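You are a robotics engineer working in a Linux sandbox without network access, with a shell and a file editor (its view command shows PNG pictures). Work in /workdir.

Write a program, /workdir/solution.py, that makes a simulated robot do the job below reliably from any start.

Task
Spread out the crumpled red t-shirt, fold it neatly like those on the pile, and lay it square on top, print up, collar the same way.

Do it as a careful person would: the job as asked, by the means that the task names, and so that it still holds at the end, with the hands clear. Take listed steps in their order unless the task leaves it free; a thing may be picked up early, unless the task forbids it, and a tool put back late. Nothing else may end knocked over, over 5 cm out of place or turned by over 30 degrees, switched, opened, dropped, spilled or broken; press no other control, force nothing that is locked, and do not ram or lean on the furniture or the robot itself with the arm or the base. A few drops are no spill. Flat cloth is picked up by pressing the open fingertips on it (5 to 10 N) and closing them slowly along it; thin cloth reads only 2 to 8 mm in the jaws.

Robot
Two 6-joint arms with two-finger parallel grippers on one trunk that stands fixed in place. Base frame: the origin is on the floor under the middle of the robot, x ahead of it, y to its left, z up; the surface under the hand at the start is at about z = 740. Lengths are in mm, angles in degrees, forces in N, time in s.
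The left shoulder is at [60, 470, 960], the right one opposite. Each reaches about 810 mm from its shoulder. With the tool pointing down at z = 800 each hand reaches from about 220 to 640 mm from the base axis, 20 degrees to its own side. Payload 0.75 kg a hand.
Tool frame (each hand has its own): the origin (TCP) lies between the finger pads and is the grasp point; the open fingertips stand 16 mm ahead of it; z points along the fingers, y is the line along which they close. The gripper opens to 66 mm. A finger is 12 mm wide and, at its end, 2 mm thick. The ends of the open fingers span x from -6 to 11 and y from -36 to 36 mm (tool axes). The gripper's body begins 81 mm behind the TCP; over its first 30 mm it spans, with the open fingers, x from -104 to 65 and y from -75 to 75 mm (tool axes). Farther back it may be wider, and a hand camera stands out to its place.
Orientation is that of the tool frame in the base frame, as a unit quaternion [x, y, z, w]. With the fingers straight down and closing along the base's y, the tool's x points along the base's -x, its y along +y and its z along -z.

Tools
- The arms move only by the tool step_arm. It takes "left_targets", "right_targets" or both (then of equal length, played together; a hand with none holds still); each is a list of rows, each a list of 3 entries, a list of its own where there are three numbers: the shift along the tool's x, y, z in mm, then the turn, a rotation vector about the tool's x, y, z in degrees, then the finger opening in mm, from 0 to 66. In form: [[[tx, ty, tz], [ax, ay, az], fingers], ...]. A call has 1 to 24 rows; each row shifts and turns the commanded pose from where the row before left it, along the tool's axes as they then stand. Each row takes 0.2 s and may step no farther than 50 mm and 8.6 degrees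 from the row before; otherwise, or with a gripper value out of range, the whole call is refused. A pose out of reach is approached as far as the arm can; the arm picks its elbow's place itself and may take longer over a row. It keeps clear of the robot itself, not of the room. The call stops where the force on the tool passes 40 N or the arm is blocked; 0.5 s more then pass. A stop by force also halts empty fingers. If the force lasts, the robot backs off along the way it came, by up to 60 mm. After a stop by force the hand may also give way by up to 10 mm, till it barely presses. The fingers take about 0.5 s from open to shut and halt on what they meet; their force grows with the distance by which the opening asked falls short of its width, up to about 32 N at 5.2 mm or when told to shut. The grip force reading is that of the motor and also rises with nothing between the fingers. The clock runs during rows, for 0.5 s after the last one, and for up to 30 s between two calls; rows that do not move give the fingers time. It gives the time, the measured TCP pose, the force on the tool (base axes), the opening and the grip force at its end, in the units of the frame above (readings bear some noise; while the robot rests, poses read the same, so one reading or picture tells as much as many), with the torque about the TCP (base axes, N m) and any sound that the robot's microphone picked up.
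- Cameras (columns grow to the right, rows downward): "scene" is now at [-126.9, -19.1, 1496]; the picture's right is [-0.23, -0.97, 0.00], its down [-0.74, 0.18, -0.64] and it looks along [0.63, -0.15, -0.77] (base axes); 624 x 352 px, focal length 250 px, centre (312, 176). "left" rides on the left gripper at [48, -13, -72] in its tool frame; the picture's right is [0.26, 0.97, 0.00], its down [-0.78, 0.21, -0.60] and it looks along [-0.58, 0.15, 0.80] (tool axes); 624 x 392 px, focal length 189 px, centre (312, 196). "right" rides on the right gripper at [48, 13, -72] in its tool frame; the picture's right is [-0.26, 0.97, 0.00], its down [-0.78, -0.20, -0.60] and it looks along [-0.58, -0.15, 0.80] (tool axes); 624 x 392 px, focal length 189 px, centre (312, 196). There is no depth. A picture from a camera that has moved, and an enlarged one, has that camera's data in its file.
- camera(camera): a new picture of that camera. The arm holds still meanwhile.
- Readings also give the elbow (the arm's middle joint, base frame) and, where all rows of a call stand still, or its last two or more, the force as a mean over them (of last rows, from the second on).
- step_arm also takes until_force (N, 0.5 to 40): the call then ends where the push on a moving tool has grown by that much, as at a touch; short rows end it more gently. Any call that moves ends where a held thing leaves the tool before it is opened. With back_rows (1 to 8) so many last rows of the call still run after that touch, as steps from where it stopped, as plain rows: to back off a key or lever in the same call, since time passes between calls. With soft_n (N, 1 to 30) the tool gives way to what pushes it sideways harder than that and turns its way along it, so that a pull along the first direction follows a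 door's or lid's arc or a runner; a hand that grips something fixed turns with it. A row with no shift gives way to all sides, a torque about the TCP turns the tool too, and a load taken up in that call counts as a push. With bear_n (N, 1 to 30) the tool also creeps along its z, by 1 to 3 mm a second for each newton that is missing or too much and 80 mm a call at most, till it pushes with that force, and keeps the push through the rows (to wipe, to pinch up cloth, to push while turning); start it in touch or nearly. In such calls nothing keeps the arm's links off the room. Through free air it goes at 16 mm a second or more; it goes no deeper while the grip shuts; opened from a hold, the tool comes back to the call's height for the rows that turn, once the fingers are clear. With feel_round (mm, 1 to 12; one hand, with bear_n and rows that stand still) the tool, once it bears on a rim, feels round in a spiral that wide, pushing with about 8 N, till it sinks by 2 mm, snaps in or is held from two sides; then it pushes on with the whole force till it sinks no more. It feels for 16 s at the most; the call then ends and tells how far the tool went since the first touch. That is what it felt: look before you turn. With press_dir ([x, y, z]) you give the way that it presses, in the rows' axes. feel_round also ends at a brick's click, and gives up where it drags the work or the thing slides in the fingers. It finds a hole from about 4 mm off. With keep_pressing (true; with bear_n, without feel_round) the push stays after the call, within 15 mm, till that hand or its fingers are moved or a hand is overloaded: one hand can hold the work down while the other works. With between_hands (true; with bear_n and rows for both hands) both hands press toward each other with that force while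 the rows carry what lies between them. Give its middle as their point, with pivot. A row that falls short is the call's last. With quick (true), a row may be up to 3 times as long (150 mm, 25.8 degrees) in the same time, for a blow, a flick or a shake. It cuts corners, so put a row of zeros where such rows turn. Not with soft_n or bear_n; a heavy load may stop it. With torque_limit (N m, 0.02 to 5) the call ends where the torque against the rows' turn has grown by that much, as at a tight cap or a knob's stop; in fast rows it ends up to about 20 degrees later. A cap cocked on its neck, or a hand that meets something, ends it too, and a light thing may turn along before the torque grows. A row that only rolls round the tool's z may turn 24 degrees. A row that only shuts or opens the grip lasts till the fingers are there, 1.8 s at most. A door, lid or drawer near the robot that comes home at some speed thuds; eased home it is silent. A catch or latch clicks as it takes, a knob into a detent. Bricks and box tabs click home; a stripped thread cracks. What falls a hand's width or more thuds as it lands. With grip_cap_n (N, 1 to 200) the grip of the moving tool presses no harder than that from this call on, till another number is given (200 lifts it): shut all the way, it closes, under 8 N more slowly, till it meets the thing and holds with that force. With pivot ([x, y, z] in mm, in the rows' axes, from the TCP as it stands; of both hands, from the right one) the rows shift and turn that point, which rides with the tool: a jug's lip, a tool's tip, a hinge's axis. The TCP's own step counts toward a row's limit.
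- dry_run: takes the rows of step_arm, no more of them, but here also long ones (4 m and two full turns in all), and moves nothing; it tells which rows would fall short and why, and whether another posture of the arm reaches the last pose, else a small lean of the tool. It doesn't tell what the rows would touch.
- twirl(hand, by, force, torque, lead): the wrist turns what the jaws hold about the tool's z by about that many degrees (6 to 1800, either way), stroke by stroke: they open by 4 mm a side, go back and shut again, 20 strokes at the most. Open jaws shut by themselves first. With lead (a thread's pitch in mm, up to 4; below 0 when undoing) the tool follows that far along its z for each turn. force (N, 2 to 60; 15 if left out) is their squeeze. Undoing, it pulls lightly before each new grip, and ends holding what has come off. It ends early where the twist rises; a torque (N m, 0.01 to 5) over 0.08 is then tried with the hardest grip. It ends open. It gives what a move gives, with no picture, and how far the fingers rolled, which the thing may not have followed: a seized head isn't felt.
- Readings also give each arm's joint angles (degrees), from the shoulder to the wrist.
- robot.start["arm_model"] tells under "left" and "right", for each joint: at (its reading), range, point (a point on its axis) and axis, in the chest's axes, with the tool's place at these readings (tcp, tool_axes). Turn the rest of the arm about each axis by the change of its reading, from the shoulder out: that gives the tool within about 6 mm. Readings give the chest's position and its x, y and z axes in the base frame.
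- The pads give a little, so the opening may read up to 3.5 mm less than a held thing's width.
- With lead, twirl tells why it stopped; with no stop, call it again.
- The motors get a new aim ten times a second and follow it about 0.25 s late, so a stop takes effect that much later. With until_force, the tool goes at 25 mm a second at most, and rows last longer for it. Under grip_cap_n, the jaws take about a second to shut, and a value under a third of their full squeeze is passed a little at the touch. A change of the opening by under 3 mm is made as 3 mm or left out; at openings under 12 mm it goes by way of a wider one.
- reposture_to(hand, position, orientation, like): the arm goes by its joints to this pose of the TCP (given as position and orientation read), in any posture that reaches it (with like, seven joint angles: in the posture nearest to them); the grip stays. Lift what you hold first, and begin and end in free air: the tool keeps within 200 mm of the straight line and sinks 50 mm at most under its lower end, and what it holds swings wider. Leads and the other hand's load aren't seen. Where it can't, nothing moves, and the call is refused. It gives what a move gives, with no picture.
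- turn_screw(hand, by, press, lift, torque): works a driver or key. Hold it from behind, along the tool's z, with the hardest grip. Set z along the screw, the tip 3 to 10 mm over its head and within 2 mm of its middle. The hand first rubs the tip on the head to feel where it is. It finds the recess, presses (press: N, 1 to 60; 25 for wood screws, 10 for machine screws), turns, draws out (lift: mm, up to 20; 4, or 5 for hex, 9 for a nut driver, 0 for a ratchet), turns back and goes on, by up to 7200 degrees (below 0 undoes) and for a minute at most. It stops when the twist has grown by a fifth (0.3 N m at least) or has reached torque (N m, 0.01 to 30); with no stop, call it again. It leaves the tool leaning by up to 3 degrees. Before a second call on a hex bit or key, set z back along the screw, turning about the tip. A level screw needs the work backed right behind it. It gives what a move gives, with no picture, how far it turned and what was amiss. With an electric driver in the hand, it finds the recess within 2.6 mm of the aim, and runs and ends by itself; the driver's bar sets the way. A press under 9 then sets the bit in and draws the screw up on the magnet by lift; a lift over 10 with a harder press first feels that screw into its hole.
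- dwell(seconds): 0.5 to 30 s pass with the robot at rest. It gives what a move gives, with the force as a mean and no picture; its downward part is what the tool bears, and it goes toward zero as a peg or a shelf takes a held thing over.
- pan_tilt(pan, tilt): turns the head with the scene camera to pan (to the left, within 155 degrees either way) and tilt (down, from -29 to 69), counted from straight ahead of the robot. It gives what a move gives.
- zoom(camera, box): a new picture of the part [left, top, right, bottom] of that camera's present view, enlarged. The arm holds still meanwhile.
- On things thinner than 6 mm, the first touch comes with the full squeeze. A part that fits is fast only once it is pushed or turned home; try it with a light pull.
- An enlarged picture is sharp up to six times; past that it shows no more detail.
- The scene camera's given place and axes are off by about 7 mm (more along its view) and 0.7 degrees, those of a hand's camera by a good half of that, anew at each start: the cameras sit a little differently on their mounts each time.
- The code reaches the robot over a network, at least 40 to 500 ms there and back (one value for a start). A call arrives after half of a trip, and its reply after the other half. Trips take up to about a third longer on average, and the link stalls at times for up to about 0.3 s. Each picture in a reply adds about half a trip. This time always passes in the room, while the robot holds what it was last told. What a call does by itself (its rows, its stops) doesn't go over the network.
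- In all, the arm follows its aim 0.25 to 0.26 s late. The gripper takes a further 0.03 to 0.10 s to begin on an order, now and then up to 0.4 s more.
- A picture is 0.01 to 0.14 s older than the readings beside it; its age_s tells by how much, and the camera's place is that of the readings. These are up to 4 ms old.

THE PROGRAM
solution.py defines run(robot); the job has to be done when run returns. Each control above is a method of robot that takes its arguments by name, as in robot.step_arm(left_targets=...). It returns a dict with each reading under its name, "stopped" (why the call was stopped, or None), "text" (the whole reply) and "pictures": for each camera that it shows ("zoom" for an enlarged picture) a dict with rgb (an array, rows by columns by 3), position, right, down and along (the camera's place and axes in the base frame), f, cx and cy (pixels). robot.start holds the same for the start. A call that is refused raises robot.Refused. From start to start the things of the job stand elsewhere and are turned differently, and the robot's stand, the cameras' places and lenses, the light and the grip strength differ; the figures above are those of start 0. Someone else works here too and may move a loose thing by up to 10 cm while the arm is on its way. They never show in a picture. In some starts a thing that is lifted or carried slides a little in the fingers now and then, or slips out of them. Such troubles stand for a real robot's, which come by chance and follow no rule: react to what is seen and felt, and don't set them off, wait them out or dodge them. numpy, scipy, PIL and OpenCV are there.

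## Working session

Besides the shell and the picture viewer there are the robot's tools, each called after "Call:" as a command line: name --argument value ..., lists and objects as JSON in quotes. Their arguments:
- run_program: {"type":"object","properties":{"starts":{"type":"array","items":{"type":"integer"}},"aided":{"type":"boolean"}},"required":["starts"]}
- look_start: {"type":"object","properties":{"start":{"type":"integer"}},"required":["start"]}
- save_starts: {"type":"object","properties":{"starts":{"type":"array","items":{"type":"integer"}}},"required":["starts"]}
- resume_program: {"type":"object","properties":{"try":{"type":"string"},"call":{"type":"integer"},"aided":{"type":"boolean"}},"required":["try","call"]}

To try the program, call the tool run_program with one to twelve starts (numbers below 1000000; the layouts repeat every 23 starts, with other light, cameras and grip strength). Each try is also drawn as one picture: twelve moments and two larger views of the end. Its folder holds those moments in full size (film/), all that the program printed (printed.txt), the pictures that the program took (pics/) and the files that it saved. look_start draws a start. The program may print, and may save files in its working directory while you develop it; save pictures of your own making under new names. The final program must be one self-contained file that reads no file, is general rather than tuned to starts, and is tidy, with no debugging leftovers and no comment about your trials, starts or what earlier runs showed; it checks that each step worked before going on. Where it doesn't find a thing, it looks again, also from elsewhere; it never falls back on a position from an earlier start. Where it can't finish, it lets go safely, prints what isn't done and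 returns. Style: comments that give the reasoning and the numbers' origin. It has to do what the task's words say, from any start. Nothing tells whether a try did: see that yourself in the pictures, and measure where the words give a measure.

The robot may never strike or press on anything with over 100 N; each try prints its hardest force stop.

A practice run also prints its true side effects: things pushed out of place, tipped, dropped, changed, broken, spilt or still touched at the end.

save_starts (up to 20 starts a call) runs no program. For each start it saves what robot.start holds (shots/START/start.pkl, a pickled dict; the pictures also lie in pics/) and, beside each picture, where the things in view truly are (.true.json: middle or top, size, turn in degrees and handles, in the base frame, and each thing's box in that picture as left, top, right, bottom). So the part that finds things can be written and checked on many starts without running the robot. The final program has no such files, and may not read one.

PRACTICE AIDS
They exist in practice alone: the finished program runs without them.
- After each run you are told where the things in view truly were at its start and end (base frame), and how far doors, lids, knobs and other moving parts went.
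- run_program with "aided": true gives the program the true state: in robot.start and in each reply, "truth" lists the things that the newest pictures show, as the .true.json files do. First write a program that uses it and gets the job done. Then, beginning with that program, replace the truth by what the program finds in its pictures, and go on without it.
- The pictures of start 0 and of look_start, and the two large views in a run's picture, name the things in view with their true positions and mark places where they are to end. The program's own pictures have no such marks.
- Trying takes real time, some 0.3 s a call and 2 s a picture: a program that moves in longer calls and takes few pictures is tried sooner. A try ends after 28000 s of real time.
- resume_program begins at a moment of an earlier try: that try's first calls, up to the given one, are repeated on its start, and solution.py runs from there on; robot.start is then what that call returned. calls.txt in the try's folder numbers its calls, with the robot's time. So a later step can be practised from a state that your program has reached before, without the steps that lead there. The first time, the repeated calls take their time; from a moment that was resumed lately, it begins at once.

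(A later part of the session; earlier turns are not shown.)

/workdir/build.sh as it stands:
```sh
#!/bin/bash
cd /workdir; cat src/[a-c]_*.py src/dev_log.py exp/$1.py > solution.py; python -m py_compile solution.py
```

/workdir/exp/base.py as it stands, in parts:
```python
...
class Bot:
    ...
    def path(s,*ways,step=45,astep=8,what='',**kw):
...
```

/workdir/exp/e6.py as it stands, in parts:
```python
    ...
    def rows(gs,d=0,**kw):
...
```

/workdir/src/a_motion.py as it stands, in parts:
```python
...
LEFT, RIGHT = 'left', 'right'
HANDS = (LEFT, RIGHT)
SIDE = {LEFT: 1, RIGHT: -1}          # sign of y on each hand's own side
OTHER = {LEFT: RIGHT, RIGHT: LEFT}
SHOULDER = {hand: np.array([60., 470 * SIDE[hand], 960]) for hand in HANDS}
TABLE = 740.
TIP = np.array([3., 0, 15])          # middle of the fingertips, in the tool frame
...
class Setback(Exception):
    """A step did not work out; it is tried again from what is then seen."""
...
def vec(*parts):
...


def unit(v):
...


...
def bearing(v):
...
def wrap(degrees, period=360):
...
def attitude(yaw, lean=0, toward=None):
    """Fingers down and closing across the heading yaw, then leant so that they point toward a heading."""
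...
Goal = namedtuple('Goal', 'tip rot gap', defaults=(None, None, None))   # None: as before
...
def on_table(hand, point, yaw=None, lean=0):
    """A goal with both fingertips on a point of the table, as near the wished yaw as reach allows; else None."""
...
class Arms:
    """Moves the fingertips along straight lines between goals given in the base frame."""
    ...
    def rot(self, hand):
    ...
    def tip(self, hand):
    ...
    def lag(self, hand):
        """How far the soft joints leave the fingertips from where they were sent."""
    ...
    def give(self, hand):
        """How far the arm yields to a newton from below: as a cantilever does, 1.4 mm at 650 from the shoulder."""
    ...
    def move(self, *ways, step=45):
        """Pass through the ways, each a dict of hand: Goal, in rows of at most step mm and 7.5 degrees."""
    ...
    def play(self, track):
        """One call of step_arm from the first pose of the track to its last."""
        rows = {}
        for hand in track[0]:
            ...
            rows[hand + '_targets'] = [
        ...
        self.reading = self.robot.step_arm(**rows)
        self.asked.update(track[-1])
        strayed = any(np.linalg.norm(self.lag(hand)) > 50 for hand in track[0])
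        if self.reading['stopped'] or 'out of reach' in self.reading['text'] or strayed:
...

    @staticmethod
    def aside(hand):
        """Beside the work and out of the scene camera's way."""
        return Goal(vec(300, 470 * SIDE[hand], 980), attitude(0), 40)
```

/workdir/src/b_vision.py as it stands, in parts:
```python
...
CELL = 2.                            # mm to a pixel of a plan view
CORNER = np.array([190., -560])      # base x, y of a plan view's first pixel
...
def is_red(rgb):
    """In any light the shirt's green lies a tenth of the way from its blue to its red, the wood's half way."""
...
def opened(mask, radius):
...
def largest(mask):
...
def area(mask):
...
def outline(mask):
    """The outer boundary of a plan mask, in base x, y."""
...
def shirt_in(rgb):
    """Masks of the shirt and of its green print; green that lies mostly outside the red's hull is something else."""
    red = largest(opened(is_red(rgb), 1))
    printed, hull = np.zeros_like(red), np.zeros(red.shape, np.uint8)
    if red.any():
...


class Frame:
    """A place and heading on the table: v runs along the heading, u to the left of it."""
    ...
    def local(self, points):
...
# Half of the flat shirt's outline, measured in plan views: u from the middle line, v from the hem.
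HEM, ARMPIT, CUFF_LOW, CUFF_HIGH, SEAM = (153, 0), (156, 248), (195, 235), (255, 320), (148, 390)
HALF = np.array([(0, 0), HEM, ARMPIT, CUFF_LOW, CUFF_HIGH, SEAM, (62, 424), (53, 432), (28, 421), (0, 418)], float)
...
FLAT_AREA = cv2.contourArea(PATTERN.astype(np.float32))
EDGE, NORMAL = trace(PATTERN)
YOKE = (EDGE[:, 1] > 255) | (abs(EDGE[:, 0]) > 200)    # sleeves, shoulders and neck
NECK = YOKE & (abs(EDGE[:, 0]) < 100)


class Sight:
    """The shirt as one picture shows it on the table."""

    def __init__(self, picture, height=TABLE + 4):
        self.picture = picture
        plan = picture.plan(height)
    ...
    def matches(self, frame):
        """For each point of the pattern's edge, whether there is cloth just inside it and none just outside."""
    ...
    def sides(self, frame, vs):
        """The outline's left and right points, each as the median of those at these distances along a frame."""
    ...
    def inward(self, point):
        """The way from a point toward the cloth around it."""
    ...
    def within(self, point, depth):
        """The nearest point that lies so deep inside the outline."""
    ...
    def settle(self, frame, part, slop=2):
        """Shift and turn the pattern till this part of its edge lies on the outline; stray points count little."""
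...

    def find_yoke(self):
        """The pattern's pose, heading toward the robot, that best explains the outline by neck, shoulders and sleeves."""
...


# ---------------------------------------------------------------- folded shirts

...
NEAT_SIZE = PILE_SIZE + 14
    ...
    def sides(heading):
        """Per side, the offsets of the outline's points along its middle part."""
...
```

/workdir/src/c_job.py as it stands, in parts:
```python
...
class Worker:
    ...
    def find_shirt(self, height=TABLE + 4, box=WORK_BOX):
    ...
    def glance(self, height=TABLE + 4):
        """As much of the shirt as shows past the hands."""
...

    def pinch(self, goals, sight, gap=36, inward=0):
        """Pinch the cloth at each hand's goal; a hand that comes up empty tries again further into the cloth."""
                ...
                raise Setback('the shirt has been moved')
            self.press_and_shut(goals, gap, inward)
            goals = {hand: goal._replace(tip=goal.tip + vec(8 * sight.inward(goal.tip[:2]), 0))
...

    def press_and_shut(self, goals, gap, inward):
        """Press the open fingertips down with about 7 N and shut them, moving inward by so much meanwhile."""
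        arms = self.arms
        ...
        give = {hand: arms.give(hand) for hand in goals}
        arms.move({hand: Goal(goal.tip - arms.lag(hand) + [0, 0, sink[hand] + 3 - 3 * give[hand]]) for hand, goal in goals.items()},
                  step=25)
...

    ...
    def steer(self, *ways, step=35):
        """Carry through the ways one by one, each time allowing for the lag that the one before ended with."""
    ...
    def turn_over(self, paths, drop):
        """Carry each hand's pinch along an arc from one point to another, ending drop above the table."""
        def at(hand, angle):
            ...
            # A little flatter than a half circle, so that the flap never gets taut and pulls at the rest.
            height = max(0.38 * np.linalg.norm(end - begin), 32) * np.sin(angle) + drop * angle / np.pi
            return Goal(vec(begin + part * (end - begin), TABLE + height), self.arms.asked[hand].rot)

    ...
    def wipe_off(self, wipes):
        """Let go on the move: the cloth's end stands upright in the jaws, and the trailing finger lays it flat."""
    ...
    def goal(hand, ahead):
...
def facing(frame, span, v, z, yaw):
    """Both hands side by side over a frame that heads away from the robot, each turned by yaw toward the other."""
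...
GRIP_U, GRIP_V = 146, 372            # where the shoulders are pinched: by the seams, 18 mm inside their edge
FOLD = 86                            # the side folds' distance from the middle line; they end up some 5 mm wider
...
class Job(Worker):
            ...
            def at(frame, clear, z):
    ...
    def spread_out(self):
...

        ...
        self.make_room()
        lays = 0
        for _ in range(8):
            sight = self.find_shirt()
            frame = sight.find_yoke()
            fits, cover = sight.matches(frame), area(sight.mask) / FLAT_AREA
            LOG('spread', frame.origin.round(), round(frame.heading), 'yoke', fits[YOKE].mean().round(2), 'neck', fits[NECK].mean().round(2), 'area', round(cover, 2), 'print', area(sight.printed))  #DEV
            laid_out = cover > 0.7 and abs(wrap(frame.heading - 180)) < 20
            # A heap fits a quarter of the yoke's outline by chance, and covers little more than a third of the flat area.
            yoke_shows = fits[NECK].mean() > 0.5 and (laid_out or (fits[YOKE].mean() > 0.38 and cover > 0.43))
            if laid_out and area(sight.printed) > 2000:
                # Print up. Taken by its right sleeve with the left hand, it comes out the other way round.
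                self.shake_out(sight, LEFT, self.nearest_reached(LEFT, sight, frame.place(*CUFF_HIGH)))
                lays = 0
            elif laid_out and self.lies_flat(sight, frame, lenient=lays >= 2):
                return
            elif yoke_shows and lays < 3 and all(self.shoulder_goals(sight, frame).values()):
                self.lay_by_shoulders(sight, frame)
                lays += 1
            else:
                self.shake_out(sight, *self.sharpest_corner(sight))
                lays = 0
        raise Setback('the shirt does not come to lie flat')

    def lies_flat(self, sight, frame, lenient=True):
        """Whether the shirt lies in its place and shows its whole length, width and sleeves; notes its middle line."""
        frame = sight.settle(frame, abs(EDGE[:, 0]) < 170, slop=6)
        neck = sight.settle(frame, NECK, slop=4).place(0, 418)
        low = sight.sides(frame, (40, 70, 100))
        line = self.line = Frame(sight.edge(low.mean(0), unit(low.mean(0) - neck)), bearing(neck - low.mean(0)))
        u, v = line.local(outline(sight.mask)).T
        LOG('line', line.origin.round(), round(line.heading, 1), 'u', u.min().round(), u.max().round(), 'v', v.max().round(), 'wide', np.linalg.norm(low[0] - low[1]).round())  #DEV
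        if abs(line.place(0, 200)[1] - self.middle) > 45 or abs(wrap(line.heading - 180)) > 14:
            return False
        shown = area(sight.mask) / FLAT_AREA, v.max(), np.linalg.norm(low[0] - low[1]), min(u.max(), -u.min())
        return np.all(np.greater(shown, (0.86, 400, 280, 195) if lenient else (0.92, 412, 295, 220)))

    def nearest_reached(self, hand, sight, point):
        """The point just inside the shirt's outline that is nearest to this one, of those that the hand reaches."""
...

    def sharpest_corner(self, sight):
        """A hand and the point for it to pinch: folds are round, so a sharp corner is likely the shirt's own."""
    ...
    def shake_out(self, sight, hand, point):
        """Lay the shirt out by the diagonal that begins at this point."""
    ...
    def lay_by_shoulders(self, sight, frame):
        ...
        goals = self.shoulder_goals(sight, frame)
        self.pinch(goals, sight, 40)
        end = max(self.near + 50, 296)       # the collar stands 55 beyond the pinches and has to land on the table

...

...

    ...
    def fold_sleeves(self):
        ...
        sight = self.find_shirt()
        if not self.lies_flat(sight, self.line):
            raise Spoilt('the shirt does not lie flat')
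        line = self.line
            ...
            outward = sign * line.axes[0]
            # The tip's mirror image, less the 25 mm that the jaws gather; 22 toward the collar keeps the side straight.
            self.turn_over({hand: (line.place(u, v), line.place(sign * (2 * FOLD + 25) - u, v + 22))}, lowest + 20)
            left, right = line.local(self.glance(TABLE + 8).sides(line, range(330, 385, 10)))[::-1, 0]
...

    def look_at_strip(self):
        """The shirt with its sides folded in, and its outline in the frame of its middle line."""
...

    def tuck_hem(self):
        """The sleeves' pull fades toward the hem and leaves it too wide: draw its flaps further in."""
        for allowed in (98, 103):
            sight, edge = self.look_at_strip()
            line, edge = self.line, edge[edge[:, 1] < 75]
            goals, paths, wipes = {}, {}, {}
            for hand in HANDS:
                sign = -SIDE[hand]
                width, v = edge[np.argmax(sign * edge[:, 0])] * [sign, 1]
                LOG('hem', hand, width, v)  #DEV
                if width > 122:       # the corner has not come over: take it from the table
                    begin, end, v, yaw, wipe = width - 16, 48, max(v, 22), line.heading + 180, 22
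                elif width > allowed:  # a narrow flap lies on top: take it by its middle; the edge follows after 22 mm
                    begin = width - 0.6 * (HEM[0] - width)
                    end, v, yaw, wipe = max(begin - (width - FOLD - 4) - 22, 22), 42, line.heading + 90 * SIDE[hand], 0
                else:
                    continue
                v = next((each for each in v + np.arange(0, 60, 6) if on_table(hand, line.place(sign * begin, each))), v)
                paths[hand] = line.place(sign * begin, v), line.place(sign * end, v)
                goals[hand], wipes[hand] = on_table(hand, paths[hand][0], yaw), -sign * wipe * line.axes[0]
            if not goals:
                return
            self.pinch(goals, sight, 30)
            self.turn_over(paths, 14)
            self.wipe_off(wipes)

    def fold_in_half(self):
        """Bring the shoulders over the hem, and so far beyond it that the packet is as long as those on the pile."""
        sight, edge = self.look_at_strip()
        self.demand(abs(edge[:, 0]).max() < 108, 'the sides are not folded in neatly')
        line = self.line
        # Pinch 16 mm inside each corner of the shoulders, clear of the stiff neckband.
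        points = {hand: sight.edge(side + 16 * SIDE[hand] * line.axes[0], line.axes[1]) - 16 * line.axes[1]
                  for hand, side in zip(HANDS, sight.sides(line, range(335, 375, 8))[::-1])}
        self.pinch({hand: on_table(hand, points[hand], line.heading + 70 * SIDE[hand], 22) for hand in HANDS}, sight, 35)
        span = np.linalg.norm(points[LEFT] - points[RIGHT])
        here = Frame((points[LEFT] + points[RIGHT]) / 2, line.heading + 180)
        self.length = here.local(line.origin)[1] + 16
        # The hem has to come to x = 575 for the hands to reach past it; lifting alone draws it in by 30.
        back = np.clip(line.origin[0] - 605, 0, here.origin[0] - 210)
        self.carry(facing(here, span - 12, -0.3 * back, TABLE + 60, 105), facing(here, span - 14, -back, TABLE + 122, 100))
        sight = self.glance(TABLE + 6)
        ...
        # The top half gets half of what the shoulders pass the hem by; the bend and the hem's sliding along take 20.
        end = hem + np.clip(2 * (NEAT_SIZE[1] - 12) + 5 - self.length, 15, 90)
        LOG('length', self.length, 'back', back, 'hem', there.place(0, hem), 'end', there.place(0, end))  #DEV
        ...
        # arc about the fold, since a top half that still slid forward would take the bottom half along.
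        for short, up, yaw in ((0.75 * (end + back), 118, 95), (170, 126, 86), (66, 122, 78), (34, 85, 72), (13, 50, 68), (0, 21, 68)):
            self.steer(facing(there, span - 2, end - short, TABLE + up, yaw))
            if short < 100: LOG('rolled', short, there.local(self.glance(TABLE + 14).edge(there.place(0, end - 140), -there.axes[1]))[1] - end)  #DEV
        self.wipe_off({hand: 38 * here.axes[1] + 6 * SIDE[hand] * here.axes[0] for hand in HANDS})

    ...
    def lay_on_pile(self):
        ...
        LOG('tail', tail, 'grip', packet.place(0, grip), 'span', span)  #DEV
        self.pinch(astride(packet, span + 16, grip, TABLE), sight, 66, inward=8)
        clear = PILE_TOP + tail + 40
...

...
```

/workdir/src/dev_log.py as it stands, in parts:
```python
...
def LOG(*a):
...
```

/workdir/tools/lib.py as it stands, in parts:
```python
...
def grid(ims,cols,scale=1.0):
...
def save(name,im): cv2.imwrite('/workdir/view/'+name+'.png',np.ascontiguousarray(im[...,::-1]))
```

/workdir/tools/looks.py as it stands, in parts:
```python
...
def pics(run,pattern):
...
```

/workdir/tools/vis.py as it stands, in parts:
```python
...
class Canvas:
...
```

```bash
cd /workdir && cp src/c_job.py exp/c_job_038.py && cp src/b_vision.py exp/b_vision_038.py && python - <<'E'
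import re
p='src/b_vision.py'; s=open(p).read()
old=s[s.index("YOKE = (EDGE[:, 1] > 255)"):s.index("class Sight:")]
new='''YOKE = (EDGE[:, 1] > 255) | (abs(EDGE[:, 0]) > 200)    # sleeves, shoulders and neck
NECK = YOKE & (abs(EDGE[:, 0]) < 100)
BODY = (EDGE[:, 1] < 225) & (abs(EDGE[:, 0]) < 160)    # hem and sides
# With the collar toward the robot, the left hand's side is that of negative u.
SLEEVE = {hand: (EDGE[:, 0] * -SIDE[hand] > 120) & (EDGE[:, 1] > 210) for hand in HANDS}
SEAM_TO_SEAM = 304                   # along the shoulders' outline, with the neckband's corners cut


'''
s=s.replace(old,new)
old=s[s.index("    def find_yoke(self):"):s.index("# ---------------------------------------------------------------- folded shirts")]
new='''    def fit(self, part, turn=66):
        """The pattern's pose, heading toward the robot within turn, that lays most of this part of its edge on the outline."""
        coarse = cv2.resize(self.mask.astype(np.float32), None, fx=0.5, fy=0.5, interpolation=cv2.INTER_AREA)
        middle, reach = EDGE[part].mean(0), 70
        guesses = []
        for heading in range(180 - turn, 181 + turn, 4):
            kernel = np.zeros((2 * reach + 1,) * 2, np.float32)
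            for by, sign in ((-7, 1), (7, -1)):
                cells = Frame([0, 0], heading).place(*(EDGE + by * NORMAL - middle)[part].T) / (2 * CELL)
                np.add.at(kernel, tuple(np.round(cells).astype(int).T + reach), sign)
            score = cv2.filter2D(coarse, -1, kernel, borderType=cv2.BORDER_CONSTANT)
            best = np.array(np.unravel_index(score.argmax(), score.shape))
            guesses.append((score.max(), heading, CORNER + CELL * (2 * best + 0.5)))
        frames = [self.settle(Frame(Frame(place, heading).place(*-middle), heading), part)
                  for _, heading, place in sorted(guesses, key=lambda guess: -guess[0])[:5]]
        return max(frames, key=lambda frame: self.matches(frame)[part].sum())

    def walk(self, point, distance):
        """The point so far on along the smoothed outline; anticlockwise, or clockwise if the distance is negative."""
        edge = ndimage.gaussian_filter1d(outline(self.mask), 4, axis=0, mode='wrap')
        if cv2.contourArea(edge.astype(np.float32), oriented=True) * distance < 0:
            edge = edge[::-1]
        edge = np.roll(edge, -np.argmin(np.linalg.norm(edge - point, axis=1)), 0)
        gone = np.cumsum(np.linalg.norm(np.diff(edge, axis=0), axis=1))
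        return edge[np.searchsorted(gone, abs(distance))]

    def find_seams(self):
        """For each hand, where a sleeve's seam meets the shoulder's edge; None if neither a sleeve nor the neck lies flat."""
        seams = {}
        for hand in HANDS:
            frame = self.fit(SLEEVE[hand])
            fits = self.matches(frame)[SLEEVE[hand]].mean()
            LOG('sleeve', hand, round(fits, 2), round(frame.heading))  #DEV
            if fits > 0.8:
                seams[fits] = hand, frame.place(-SIDE[hand] * SEAM[0], SEAM[1])
        if seams:
            # Cloth bends but does not stretch: the other seam lies a known way along the outline.
            hand, seam = seams[max(seams)]
            return {hand: seam, OTHER[hand]: self.walk(seam, SIDE[hand] * SEAM_TO_SEAM)}
        shoulders = YOKE & (abs(EDGE[:, 0]) < 170) & (EDGE[:, 1] > 350)
        frame = self.fit(shoulders, 34)
        LOG('neck', self.matches(frame)[shoulders].mean().round(2), round(frame.heading))  #DEV
        if self.matches(frame)[shoulders].mean() > 0.7:
            return {hand: frame.place(-SIDE[hand] * SEAM[0], SEAM[1]) for hand in HANDS}
        return None


'''
s=s.replace(old,new)
open(p,'w').write(s)
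E
cat > tools/seams.py <<'E'
import sys; sys.path.insert(0,'/workdir/tools'); from looks import *
S.LOG=lambda *a: print('   ',*a,end='')
A=[]
for a in sys.argv[1:]:
    A+=[a] if ':' in a else [a+':'+n for n,l in pics(a,'^spread')]
ims=[]
for a in A:
    p=pic(a); g=S.Sight(p); print(a,'area %.2f'%(S.area(g.mask)/S.FLAT_AREA),end=''); t=time.time(); m=g.find_seams(); b=g.fit(S.BODY,30); print('  body %.2f %d  %.1fs'%(g.matches(b)[S.BODY].mean(),b.heading,time.time()-t))
    c=Canvas(p,label=a,k=2.3,x1=760,y0=-280,y1=330)
    if m:
        for h,col in zip(S.HANDS,((0,255,0),(0,0,255))): c.dot(m[h],col,4)
    if g.matches(b)[S.BODY].mean()>.4:
        for e in b.place(*S.EDGE[::2].T): c.dot(e,(255,255,255),0)
    ims.append(c.im)
save('a',grid(ims,6))
E
python tools/seams.py 038_start4 038_start14 031:059 035_start7:111 035_start7:128 032_start6 032_start7
```

```text
038_start4:020 area 0.35    sleeve left 0.57 170    sleeve right 0.54 111    neck 0.47 162  body 0.39 -146  0.5s
038_start4:046 area 0.65    sleeve left 0.99 -133    sleeve right 0.69 -141  body 0.50 -178  0.3s
038_start4:061 area 0.94    sleeve left 0.69 116    sleeve right 0.78 165    neck 0.89 173  body 0.77 172  0.4s
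038_start4:075 area 0.99    sleeve left 0.76 131    sleeve right 0.73 -116    neck 0.86 -176  body 0.70 -173  0.4s
038_start4:150 area 0.47    sleeve left 0.63 -147    sleeve right 0.75 149    neck 0.53 180  body 0.40 -172  0.4s
038_start4:170 area 0.68    sleeve left 0.94 -133    sleeve right 0.57 -123  body 0.45 174  0.4s
038_start14:020 area 0.36    sleeve left 0.61 111    sleeve right 0.61 140    neck 0.49 176  body 0.27 152  0.4s
038_start14:045 area 0.68    sleeve left 0.93 -132    sleeve right 0.49 -158  body 0.45 176  0.3s
038_start14:060 area 0.85    sleeve left 0.67 140    sleeve right 0.76 142    neck 0.57 150  body 0.59 156  0.5s
038_start14:082 area 0.67    sleeve left 0.55 146    sleeve right 0.99 136  body 0.47 -173  0.4s
038_start14:095 area 0.96    sleeve left 0.75 110    sleeve right 0.94 155  body 0.74 169  0.3s
031:059 area 0.98    sleeve left 0.88 -175    sleeve right 0.96 -180  body 0.95 -175  0.5s
035_start7:111 area 0.99    sleeve left 0.78 124    sleeve right 0.75 -124    neck 0.67 158  body 0.70 179  0.4s
035_start7:128 area 1.04    sleeve left 0.76 123    sleeve right 0.73 -180    neck 0.97 178  body 0.70 179  0.4s
032_start6:015 area 0.35    sleeve left 0.61 -163    sleeve right 0.6 135    neck 0.47 170  body 0.28 115  0.4s
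032_start6:041 area 0.49    sleeve left 0.61 -148    sleeve right 0.55 143    neck 0.5 171  body 0.43 154  0.9s
032_start6:050 area 0.49    sleeve left 0.6 -148    sleeve right 0.55 143    neck 0.49 170  body 0.41 155  0.5s
032_start6:056 area 0.49    sleeve left 0.6 -148    sleeve right 0.55 143    neck 0.47 171  body 0.42 156  0.5s
032_start6:063 area 0.49    sleeve left 0.6 -148    sleeve right 0.55 143    neck 0.49 170  body 0.41 154  0.4s
032_start6:069 area 0.49    sleeve left 0.58 -148    sleeve right 0.57 143    neck 0.5 170  body 0.42 156  0.5s
032_start6:076 area 0.49    sleeve left 0.6 -148    sleeve right 0.55 143    neck 0.49 170  body 0.42 154  0.5s
032_start6:086 area 0.49    sleeve left 0.61 -148    sleeve right 0.57 144    neck 0.44 171  body 0.41 154  0.8s
032_start6:094 area 0.49    sleeve left 0.6 -148    sleeve right 0.55 143    neck 0.5 171  body 0.43 156  0.8s
032_start7:021 area 0.37    sleeve left 0.63 113    sleeve right 0.58 141    neck 0.49 178  body 0.26 151  0.8s
032_start7:043 area 0.52    sleeve left 0.54 132    sleeve right 0.54 122    neck 0.46 -148  body 0.38 -177  0.6s
032_start7:065 area 0.61    sleeve left 0.61 126    sleeve right 0.51 152    neck 0.41 -151  body 0.38 172  0.4s
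032_start7:078 area 0.87    sleeve left 0.72 136    sleeve right 0.82 -171  body 0.68 -169  0.6s
032_start7:100 area 0.58    sleeve left 0.55 -140    sleeve right 0.51 167    neck 0.39 -171  body 0.34 172  0.5s
032_start7:121 area 0.58    sleeve left 0.57 -145    sleeve right 0.52 159    neck 0.46 177  body 0.42 168  0.5s
032_start7:136 area 0.93    sleeve left 0.7 132    sleeve right 0.75 -178    neck 0.7 -179  body 0.69 -174  0.5s
032_start7:158 area 0.56    sleeve left 0.63 -142    sleeve right 0.54 167    neck 0.47 177  body 0.39 173  0.4s
032_start7:170 area 0.79    sleeve left 0.76 120    sleeve right 0.75 -131    neck 0.53 174  body 0.76 173  0.4s
032_start7:190 area 0.54    sleeve left 0.7 119    sleeve right 0.54 141    neck 0.44 -154  body 0.47 173  0.5s
032_start7:201 area 0.84    sleeve left 0.66 129    sleeve right 0.76 -119    neck 0.54 179  body 0.70 -175  0.5s
032_start7:214 area 0.84    sleeve left 0.66 129    sleeve right 0.73 -119    neck 0.5 173  body 0.70 -175  0.4s
032_start7:224 area 0.84    sleeve left 0.66 128    sleeve right 0.75 -119    neck 0.49 -175  body 0.70 -175  0.4s
032_start7:238 area 0.84    sleeve left 0.66 129    sleeve right 0.76 -119    neck 0.5 -179  body 0.70 -175  0.6s
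032_start7:247 area 0.84    sleeve left 0.66 128    sleeve right 0.76 -119    neck 0.5 -175  body 0.70 -175  0.5s
032_start7:259 area 0.84    sleeve left 0.66 129    sleeve right 0.76 -118    neck 0.5 -168  body 0.70 -175  0.4s
032_start7:268 area 0.84    sleeve left 0.66 129    sleeve right 0.76 -118    neck 0.5 -168  body 0.70 -175  0.5s
```

View /workdir/view/a.png

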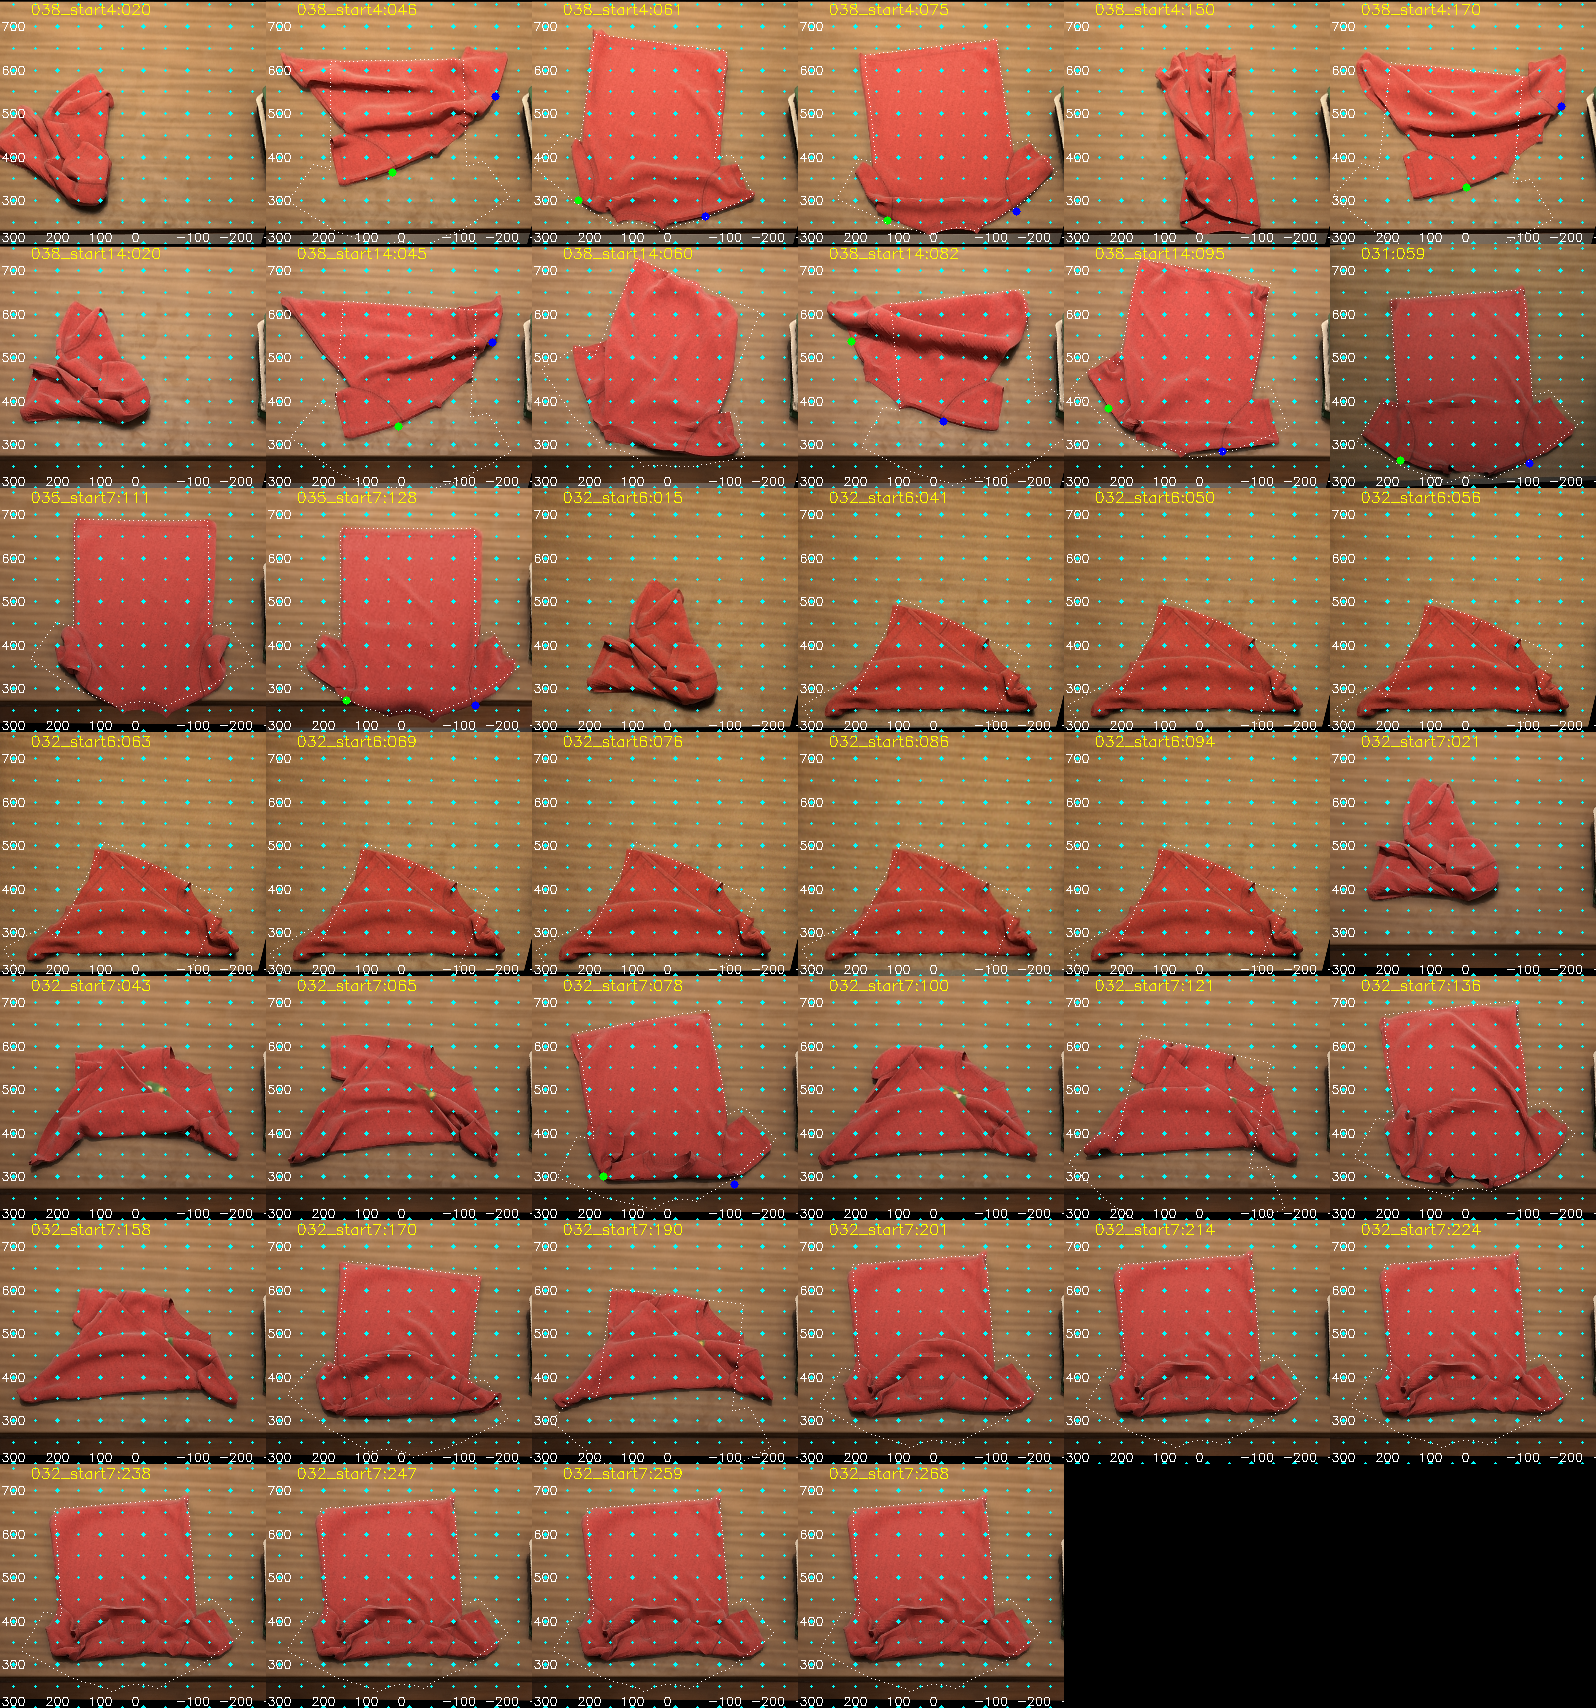

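```bash
cd /workdir && python - <<'E'
p='src/b_vision.py'; s=open(p).read()
def rep(a,b):
    global s
    assert s.count(a)==1,(s.count(a),a); s=s.replace(a,b)
rep("(153, 0), (156, 248), (195, 235)","(155, 0), (157, 248), (195, 235)")
rep('''YOKE = (EDGE[:, 1] > 255) | (abs(EDGE[:, 0]) > 200)    # sleeves, shoulders and neck
NECK = YOKE & (abs(EDGE[:, 0]) < 100)
''','''YOKE = (EDGE[:, 1] > 350) & (abs(EDGE[:, 0]) < 170)    # shoulders and neck
''')
old=s[s.index("    def find_seams(self):"):s.index("# ---------------------------------------------------------------- folded shirts")]
rep(old,'''    def find_seams(self):
        """For each hand, where a sleeve's seam meets the shoulder's edge; None if neither yoke nor sleeve lies flat."""
        frames = {'yoke': self.fit(YOKE, 34), **{hand: self.fit(SLEEVE[hand]) for hand in HANDS}}
        # By chance, a stretch of outline fits up to 0.6 of the yoke and up to 0.8 of the simpler sleeve.
        merit = {hand: self.matches(frames[hand])[SLEEVE[hand]].mean() - 0.84 for hand in HANDS}
        merit['yoke'] = self.matches(frames['yoke'])[YOKE].mean() - 0.72
        best = max(merit, key=merit.get)
        LOG('seams', {k: (round(v, 2), round(frames[k].heading)) for k, v in merit.items()})  #DEV
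        if merit[best] < 0:
            return None
        seams = {hand: frames[best].place(-SIDE[hand] * SEAM[0], SEAM[1]) for hand in HANDS}
        if best in HANDS:        # cloth bends but does not stretch: the other seam lies a known way along the outline
            seams[OTHER[best]] = self.walk(seams[best], SIDE[best] * SEAM_TO_SEAM)
        return seams


def yoke_frame(seams):
    """The pattern's pose that has its seams' ends at these points."""
    across = Frame((seams[LEFT] + seams[RIGHT]) / 2, bearing(seams[LEFT] - seams[RIGHT]) + 90)
    return Frame(across.place(0, -SEAM[1]), across.heading)


''')
rep('''    red = largest(opened(is_red(rgb), 1))
    printed, hull''','''    labels, _ = ndimage.label(opened(is_red(rgb), 1))
    sizes = np.bincount(labels.ravel(), labels.ravel() > 0)
    red = (sizes > max(0.08 * sizes.max(), 0))[labels]       # an arm may cut the shirt in two
    printed, hull''')
open(p,'w').write(s)

p='src/a_motion.py'; s=open(p).read()
old=s[s.index("        strayed = any("):s.index("    @staticmethod\n    def aside")]
rep(old,'''        stopped = self.reading['stopped']
        if stopped or 'out of reach' in self.reading['text'] or any(np.linalg.norm(self.lag(hand)) > 50 for hand in track[0]):
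            # The call ended early for both hands, so later rows start from where they stand.
            reached = 1 + np.argmin([sum(np.linalg.norm(each[hand].tip - self.tip(hand)) for hand in each) for each in track[1:]])
            for hand in track[0]:
                self.asked[hand] = Goal(self.tip(hand), self.rot(hand), track[reached][hand].gap)
            # Open fingers that press hard count as holding something, which seems lost as soon as they ease off.
            if not (stopped and 'left the tool' in stopped and all(goal.gap > 0 for goal in track[0].values())):
                raise Setback('a move ended early: %s' % (stopped or 'out of reach'))
            self.move(*track[reached:])

''')
open(p,'w').write(s)

p='src/c_job.py'; s=open(p).read()
rep("def pinch(self, goals, sight, gap=36, inward=0):","def pinch(self, goals, sight, gap=36, inward=0, thick=3):")
rep("self.press_and_shut(goals, gap, inward)","self.press_and_shut(goals, gap, inward, thick)")
rep("def press_and_shut(self, goals, gap, inward):","def press_and_shut(self, goals, gap, inward, thick):")
rep('"""Press the open fingertips down with about 7 N and shut them, moving inward by so much meanwhile."""','"""Press the open fingertips with about 7 N on cloth so thick and shut them, moving inward by so much meanwhile."""')
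rep("sink[hand] + 3 - 3 * give[hand]","sink[hand] + thick - 3 * give[hand]")
rep("max(0.38 * np.linalg.norm(end - begin), 32)","max(0.34 * np.linalg.norm(end - begin), 30)")
old=s[s.index("        lays = 0\n        for _ in range(8):"):s.index("    def nearest_reached")]
rep(old,'''        lays = 0
        for _ in range(8):
            sight = self.find_shirt()
            seams = sight.find_seams()
            LOG('spread', seams and {h: p.round() for h, p in seams.items()}, 'area', round(area(sight.mask) / FLAT_AREA, 2), 'print', area(sight.printed))  #DEV
            if seams and area(sight.printed) > 600:
                # Print up. Taken by a sleeve with the hand from the other side, it comes out the other way round.
                tips = {hand: 1.4 * seams[OTHER[hand]] - 0.4 * seams[hand] for hand in HANDS}
                hand = min(HANDS, key=lambda each: np.linalg.norm(tips[each] - SHOULDER[each][:2]))
                self.shake_out(sight, hand, self.nearest_reached(hand, sight, tips[hand]))
                lays = 0
            elif seams and self.lies_flat(sight, seams, lenient=lays >= 2):
                return
            elif seams and lays < 3 and all(self.shoulder_goals(sight, seams).values()):
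                self.lay_by_shoulders(sight, seams)
                lays += 1
            else:
                self.shake_out(sight, *self.sharpest_corner(sight))
                lays = 0
        raise Setback('the shirt does not come to lie flat')

    def lies_flat(self, sight, seams, lenient=True):
        """Whether the shirt lies straight in its place and shows all its length and width; notes its middle line."""
        body, yoke = sight.fit(BODY, 22), yoke_frame(seams)
        neck = sight.settle(yoke, YOKE, slop=4).place(0, 418)
        low = sight.sides(body, (40, 70, 100))
        line = self.line = Frame(sight.edge(low.mean(0), unit(low.mean(0) - neck)), bearing(neck - low.mean(0)))
        u, v = line.local(outline(sight.mask)).T
        shown = area(sight.mask) / FLAT_AREA, v.max(), np.linalg.norm(low[0] - low[1]), min(u.max(), -u.min())
        amiss = (line.place(0, 200)[1] - self.middle, *wrap(vec(180, body.heading, yoke.heading) - line.heading))
        LOG('line', line.origin.round(), round(line.heading, 1), 'shown', np.round(shown, 2), 'amiss', np.round(amiss, 1))  #DEV
        least, most = ((0.86, 400, 280, 195), (50, 13, 7, 10)) if lenient else ((0.92, 412, 295, 215), (40, 9, 4, 7))
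        return np.all(np.greater(shown, least)) and np.all(np.abs(amiss) < most)

''')
old=s[s.index("    @staticmethod\n    def shoulder_goals"):s.index("        self.pinch(goals, sight, 40)\n        end =")]
rep(old,'''    @staticmethod
    def shoulder_goals(sight, seams):
        """Each hand's goal at a shoulder, closing along the shirt."""
        yoke = yoke_frame(seams)
        return {hand: on_table(hand, sight.within(seams[hand] + (GRIP_V - SEAM[1]) * yoke.axes[1], 15), yoke.heading + 90 * SIDE[hand])
                for hand in HANDS}

    def lay_by_shoulders(self, sight, seams):
        """Hang the shirt from its shoulders and lay it toward the robot, so that the hem trails flat."""
        goals = self.shoulder_goals(sight, seams)
''')
rep('''        if not self.lies_flat(sight, self.line):
            raise''','''        seams = sight.find_seams()
        if not (seams and self.lies_flat(sight, seams)):
            raise''')
rep("less the 25 mm that the jaws gather; 22 toward the collar keeps the side straight.","less the 25 mm that the jaws gather; 18 toward the collar keeps the side straight.")
rep("- u, v + 22))}","- u, v + 18))}")
old=s[s.index("    def tuck_hem(self):"):s.index("    def fold_in_half(self):")]
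rep(old,'''    def tuck_hem(self):
        """The sleeves' pull fades toward the hem and leaves it too wide: bring its flaps further in.

        The hands take turns, as their rails would meet over the middle.
        """
        sight, edge = self.look_at_strip()
        for hand, allowed in ((LEFT, 98), (RIGHT, 98), (LEFT, 103), (RIGHT, 103)):
            line, sign, hem = self.line, -SIDE[hand], edge[edge[:, 1] < 85]
            width, v = hem[np.argmax(sign * hem[:, 0])] * [sign, 1]
            LOG('hem', hand, width, v)  #DEV
            if width > 118:
                # The corner has been dragged along the table, not turned over. Its place is nearer the hem.
                corner = line.place(sign * width, v)
                begin, v = line.local(corner + 16 * sight.inward(corner)) * [sign, 1]
                end, down, yaw, wipe = 48, 18, line.heading + 180, 28
            elif width > allowed:
                # A narrow flap lies on top: it is taken by its middle, and its edge follows after 22 mm.
                begin, v = width - 0.6 * (HEM[0] - width), 42
                end, down, yaw, wipe = max(begin - (width - FOLD - 4) - 22, 22), 0, line.heading + 90 * SIDE[hand], 0
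            else:
                continue
            path = [self.reached_along(hand, line, sign * u, max(each, 20)) for u, each in ((begin, v), (end, v - down))]
            self.pinch({hand: on_table(hand, path[0], yaw)}, sight, 30)
            self.turn_over({hand: path}, 14)
            self.wipe_off({hand: -sign * wipe * line.axes[0]})
            sight, edge = self.look_at_strip()

    @staticmethod
    def reached_along(hand, line, u, v):
        """The place at u and v of the middle line's frame, moved toward the robot as far as the hand's reach asks."""
        places = line.place(u, v + np.arange(0, 80, 4))
        return next((place for place in places if on_table(hand, place)), places[-1])

''')
rep('''        self.pinch({hand: on_table(hand, points[hand], line.heading + 70 * SIDE[hand], 22) for hand in HANDS}, sight, 35)
''','''        # The fingers close across the corner, and point at the robot so far that the rails clear its plate.
        short = max(max(250, self.near + 12) - min(point[0] for point in points.values()), 0)
        points = {hand: point - short * line.axes[1] for hand, point in points.items()}
        self.pinch({hand: on_table(hand, points[hand], line.heading + 55 * SIDE[hand], 28) for hand in HANDS}, sight, 35, thick=8)
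''')
rep("self.length = here.local(line.origin)[1] + 16","self.length = here.local(line.origin)[1] + 16 + short")
rep("TABLE + 60, 105), facing(here, span - 14, -back, TABLE + 122, 100))","TABLE + 80, 120), facing(here, span - 14, -back, TABLE + 125, 112))")
rep("end = hem + np.clip(2 * (NEAT_SIZE[1] - 12) + 5 - self.length, 15, 90)","end = hem + np.clip(2 * (NEAT_SIZE[1] - 12) + 5 - self.length, 15, 90) - short")
rep("((0.75 * (end + back), 118, 95), (170, 126, 86), (66, 122, 78), (34, 85, 72), (13, 50, 68), (0, 21, 68))","((0.75 * (end + back), 118, 102), (170, 126, 88), (66, 122, 74), (34, 85, 66), (13, 50, 60), (0, 21, 60))")
rep("for short, up, yaw in ((0.75","for ahead, up, yaw in ((0.75")
rep("self.steer(facing(there, span - 2, end - short, TABLE + up, yaw))","self.steer(facing(there, span - 2, end - ahead, TABLE + up, yaw))")
rep("            if short < 100: LOG('rolled', short, there.local(self.glance(TABLE + 14).edge(there.place(0, end - 140), -there.axes[1]))[1] - end)  #DEV\n","")
rep("sight, 66, inward=8)","sight, 66, inward=8, thick=8)")
open(p,'w').write(s)
E
python tools/seams.py 038_start4 038_start14 031:059 035_start7:111 035_start7:128 032_start7:078 | cut -c1-170
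cat > exp/e39.py <<'E'
def run(robot):
    a=Arms(robot)
    for hand in HANDS:
      for yaw,lean in ((110,22),(125,28),(135,30)):
        out=[]
        for x in (235,245,255,265):
            g=Goal(vec(x,70*SIDE[hand],TABLE),attitude(-yaw*SIDE[hand],lean)); b=a.asked[hand]; rows=[]
            for e in (Goal(g.tip+[60,0,150],g.rot),Goal(g.tip+[0,0,120],g.rot),g):
                rows.append([b.rot.inv().apply((e.tip-e.rot.apply(TIP))-(b.tip-b.rot.apply(TIP))).tolist(),(b.rot.inv()*e.rot).as_rotvec(degrees=True).tolist(),35.]); b=e
            out.append((x,robot.dry_run(**{hand+'_targets':rows})['text'][:110]))
        print(hand,yaw,lean,out)
E
./build.sh e39
```

```text
038_start4:020 area 0.35    seams {'left': (np.float64(-0.26), 170), 'right': (np.float64(-0.29), 111), 'yoke': (np.float64(-0.25), 162)}  body 0.37 -146  0.7s
038_start4:046 area 0.65    seams {'left': (np.float64(0.15), -132), 'right': (np.float64(-0.15), -141), 'yoke': (np.float64(-0.05), -157)}  body 0.52 -178  0.5s
038_start4:061 area 0.94    seams {'left': (np.float64(-0.15), 116), 'right': (np.float64(-0.06), 166), 'yoke': (np.float64(0.17), 173)}  body 0.84 172  0.4s
038_start4:075 area 0.98    seams {'left': (np.float64(-0.08), 131), 'right': (np.float64(-0.11), -116), 'yoke': (np.float64(0.14), -176)}  body 0.73 -173  0.4s
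038_start4:150 area 0.47    seams {'left': (np.float64(-0.21), -147), 'right': (np.float64(-0.09), 149), 'yoke': (np.float64(-0.19), 180)}  body 0.39 -172  0.4s
038_start4:170 area 0.68    seams {'left': (np.float64(0.1), -133), 'right': (np.float64(-0.29), -122), 'yoke': (np.float64(0.05), -153)}  body 0.44 174  0.4s
038_start14:020 area 0.35    seams {'left': (np.float64(-0.18), 114), 'right': (np.float64(-0.23), 140), 'yoke': (np.float64(-0.23), 176)}  body 0.27 151  0.5s
038_start14:045 area 0.67    seams {'left': (np.float64(0.06), -132), 'right': (np.float64(-0.36), -157), 'yoke': (np.float64(-0.01), -151)}  body 0.46 176  0.5s
038_start14:060 area 0.85    seams {'left': (np.float64(-0.17), 140), 'right': (np.float64(-0.08), 142), 'yoke': (np.float64(-0.15), 150)}  body 0.58 156  0.4s
038_start14:082 area 0.66    seams {'left': (np.float64(-0.3), 146), 'right': (np.float64(0.15), 136), 'yoke': (np.float64(-0.05), 160)}  body 0.47 -173  0.4s
038_start14:095 area 0.95    seams {'left': (np.float64(-0.09), 110), 'right': (np.float64(0.1), 155), 'yoke': (np.float64(-0.02), -179)}  body 0.81 170  0.4s
031:059 area 0.97    seams {'left': (np.float64(0.1), -174), 'right': (np.float64(0.12), -180), 'yoke': (np.float64(0.11), -175)}  body 0.97 -175  0.4s
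035_start7:111 area 0.99    seams {'left': (np.float64(-0.06), 124), 'right': (np.float64(-0.09), -124), 'yoke': (np.float64(-0.05), 158)}  body 0.70 178  0.4s
035_start7:128 area 1.04    seams {'left': (np.float64(-0.08), 123), 'right': (np.float64(-0.09), -177), 'yoke': (np.float64(0.25), 178)}  body 0.71 178  0.6s
032_start7:078 area 0.87    seams {'left': (np.float64(-0.12), 136), 'right': (np.float64(-0.02), -171), 'yoke': (np.float64(-0.12), -167)}  body 0.85 -170  0.4s
```

Call:
run_program --starts '[0]' --aided true

```text
start 0: the program ran to its end; ended at 5 s after 24 calls; force stops 0; side effects: none; picture: runs/039_start0/film.png
truly, at the start (base frame, mm): small red t-shirt middle [394.0, 42.0, 753.0], its own corners (two of the hem, then the upper outer ends) [[438.0, 176.0, 757.0], [318.0, 35.0, 741.0], [571.0, 74.0, 744.0], [424.0, 3.0, 756.0]], the middle of its top edge [422.0, 15.0, 750.0], 35% lying open; folded green t-shirt middle [370.0, -381.0, 792.0], turned -90.0 degrees; folded cream t-shirt middle [378.0, -375.0, 771.0], turned -89.0 degrees; folded green t-shirt middle [370.0, -383.0, 750.0], turned -91.0 degrees
truly, at the end (base frame, mm): small red t-shirt middle [394.0, 42.0, 753.0], its own corners (two of the hem, then the upper outer ends) [[438.0, 176.0, 757.0], [318.0, 35.0, 741.0], [571.0, 74.0, 744.0], [424.0, 3.0, 756.0]], the middle of its top edge [422.0, 15.0, 750.0], 35% lying open; folded green t-shirt middle [370.0, -381.0, 792.0], turned -90.0 degrees; folded cream t-shirt middle [378.0, -375.0, 771.0], turned -89.0 degrees; folded green t-shirt middle [370.0, -383.0, 750.0], turned -91.0 degrees
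left 110 22 [(235, 'every row is in reach'), (245, 'every row is in reach'), (255, 'every row is in reach'), (265, 'every row is in reach')]
left 125 28 [(235, 'every row is in reach'), (245, 'every row is in reach'), (255, 'every row is in reach'), (265, 'every row is in reach')]
left 135 30 [(235, 'every row is in reach'), (245, 'every row is in reach'), (255, 'every row is in reach'), (265, 'every row is in reach')]
right 110 22 [(235, 'every row is in reach'), (245, 'every row is in reach'), (255, 'every row is in reach'), (265, 'every row is in reach')]
right 125 28 [(235, 'every row is in reach'), (245, 'every row is in reach'), (255, 'every row is in reach'), (265, 'every row is in reach')]
right 135 30 [(235, 'every row is in reach'), (245, 'every row is in reach'), (255, 'every row is in reach'), (265, 'every row is in reach')]
```

```bash
cd /workdir && cat > exp/e39.py <<'E'
def run(robot):
    a=Arms(robot)
    for hand in HANDS:
      for yaw,lean in ((102,22),(115,28),(125,28),(135,28)):
        out=[]
        for x in (205,215,225,235,245,255):
            g=Goal(vec(x,55*SIDE[hand],TABLE-4),attitude(-yaw*SIDE[hand],lean)); b=a.asked[hand]; rows=[]
            for e in (Goal(g.tip+[60,0,150],g.rot),Goal(g.tip+[0,0,120],g.rot),Goal(g.tip+[0,0,30],g.rot),g):
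                rows.append([b.rot.inv().apply((e.tip-e.rot.apply(TIP))-(b.tip-b.rot.apply(TIP))).tolist(),(b.rot.inv()*e.rot).as_rotvec(degrees=True).tolist(),35.]); b=e
            t=robot.dry_run(**{hand+'_targets':rows})['text']
            if 'every' not in t: out.append(x)
        print(hand,yaw,lean,out)
E
./build.sh e39
```

```text
(no output)
```

Call:
run_program --starts '[4]' --aided true

```text
start 4: the program ran to its end; ended at 4 s after 48 calls; force stops 0; side effects: none; picture: runs/040_start4/film.png
truly, at the start (base frame, mm): small red t-shirt middle [407.0, 172.0, 753.0], its own corners (two of the hem, then the upper outer ends) [[501.0, 277.0, 757.0], [335.0, 197.0, 741.0], [582.0, 128.0, 744.0], [418.0, 124.0, 756.0]], the middle of its top edge [422.0, 135.0, 750.0], 35% lying open; folded green t-shirt middle [420.0, -281.0, 792.0], turned -90.0 degrees; folded cream t-shirt middle [428.0, -275.0, 771.0], turned -89.0 degrees; folded green t-shirt middle [420.0, -283.0, 750.0], turned -91.0 degrees
truly, at the end (base frame, mm): small red t-shirt middle [407.0, 172.0, 753.0], its own corners (two of the hem, then the upper outer ends) [[501.0, 277.0, 757.0], [335.0, 197.0, 741.0], [582.0, 128.0, 744.0], [418.0, 124.0, 756.0]], the middle of its top edge [422.0, 135.0, 750.0], 35% lying open; folded green t-shirt middle [420.0, -281.0, 792.0], turned -90.0 degrees; folded cream t-shirt middle [428.0, -275.0, 771.0], turned -89.0 degrees; folded green t-shirt middle [420.0, -283.0, 750.0], turned -91.0 degrees
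left 102 22 [205, 215, 225, 235]
left 115 28 [205, 215, 225]
left 125 28 [205, 215]
left 135 28 [205]
right 102 22 [205, 215, 225, 235]
right 115 28 [205, 215, 225]
right 125 28 [205, 215]
right 135 28 [205]
```

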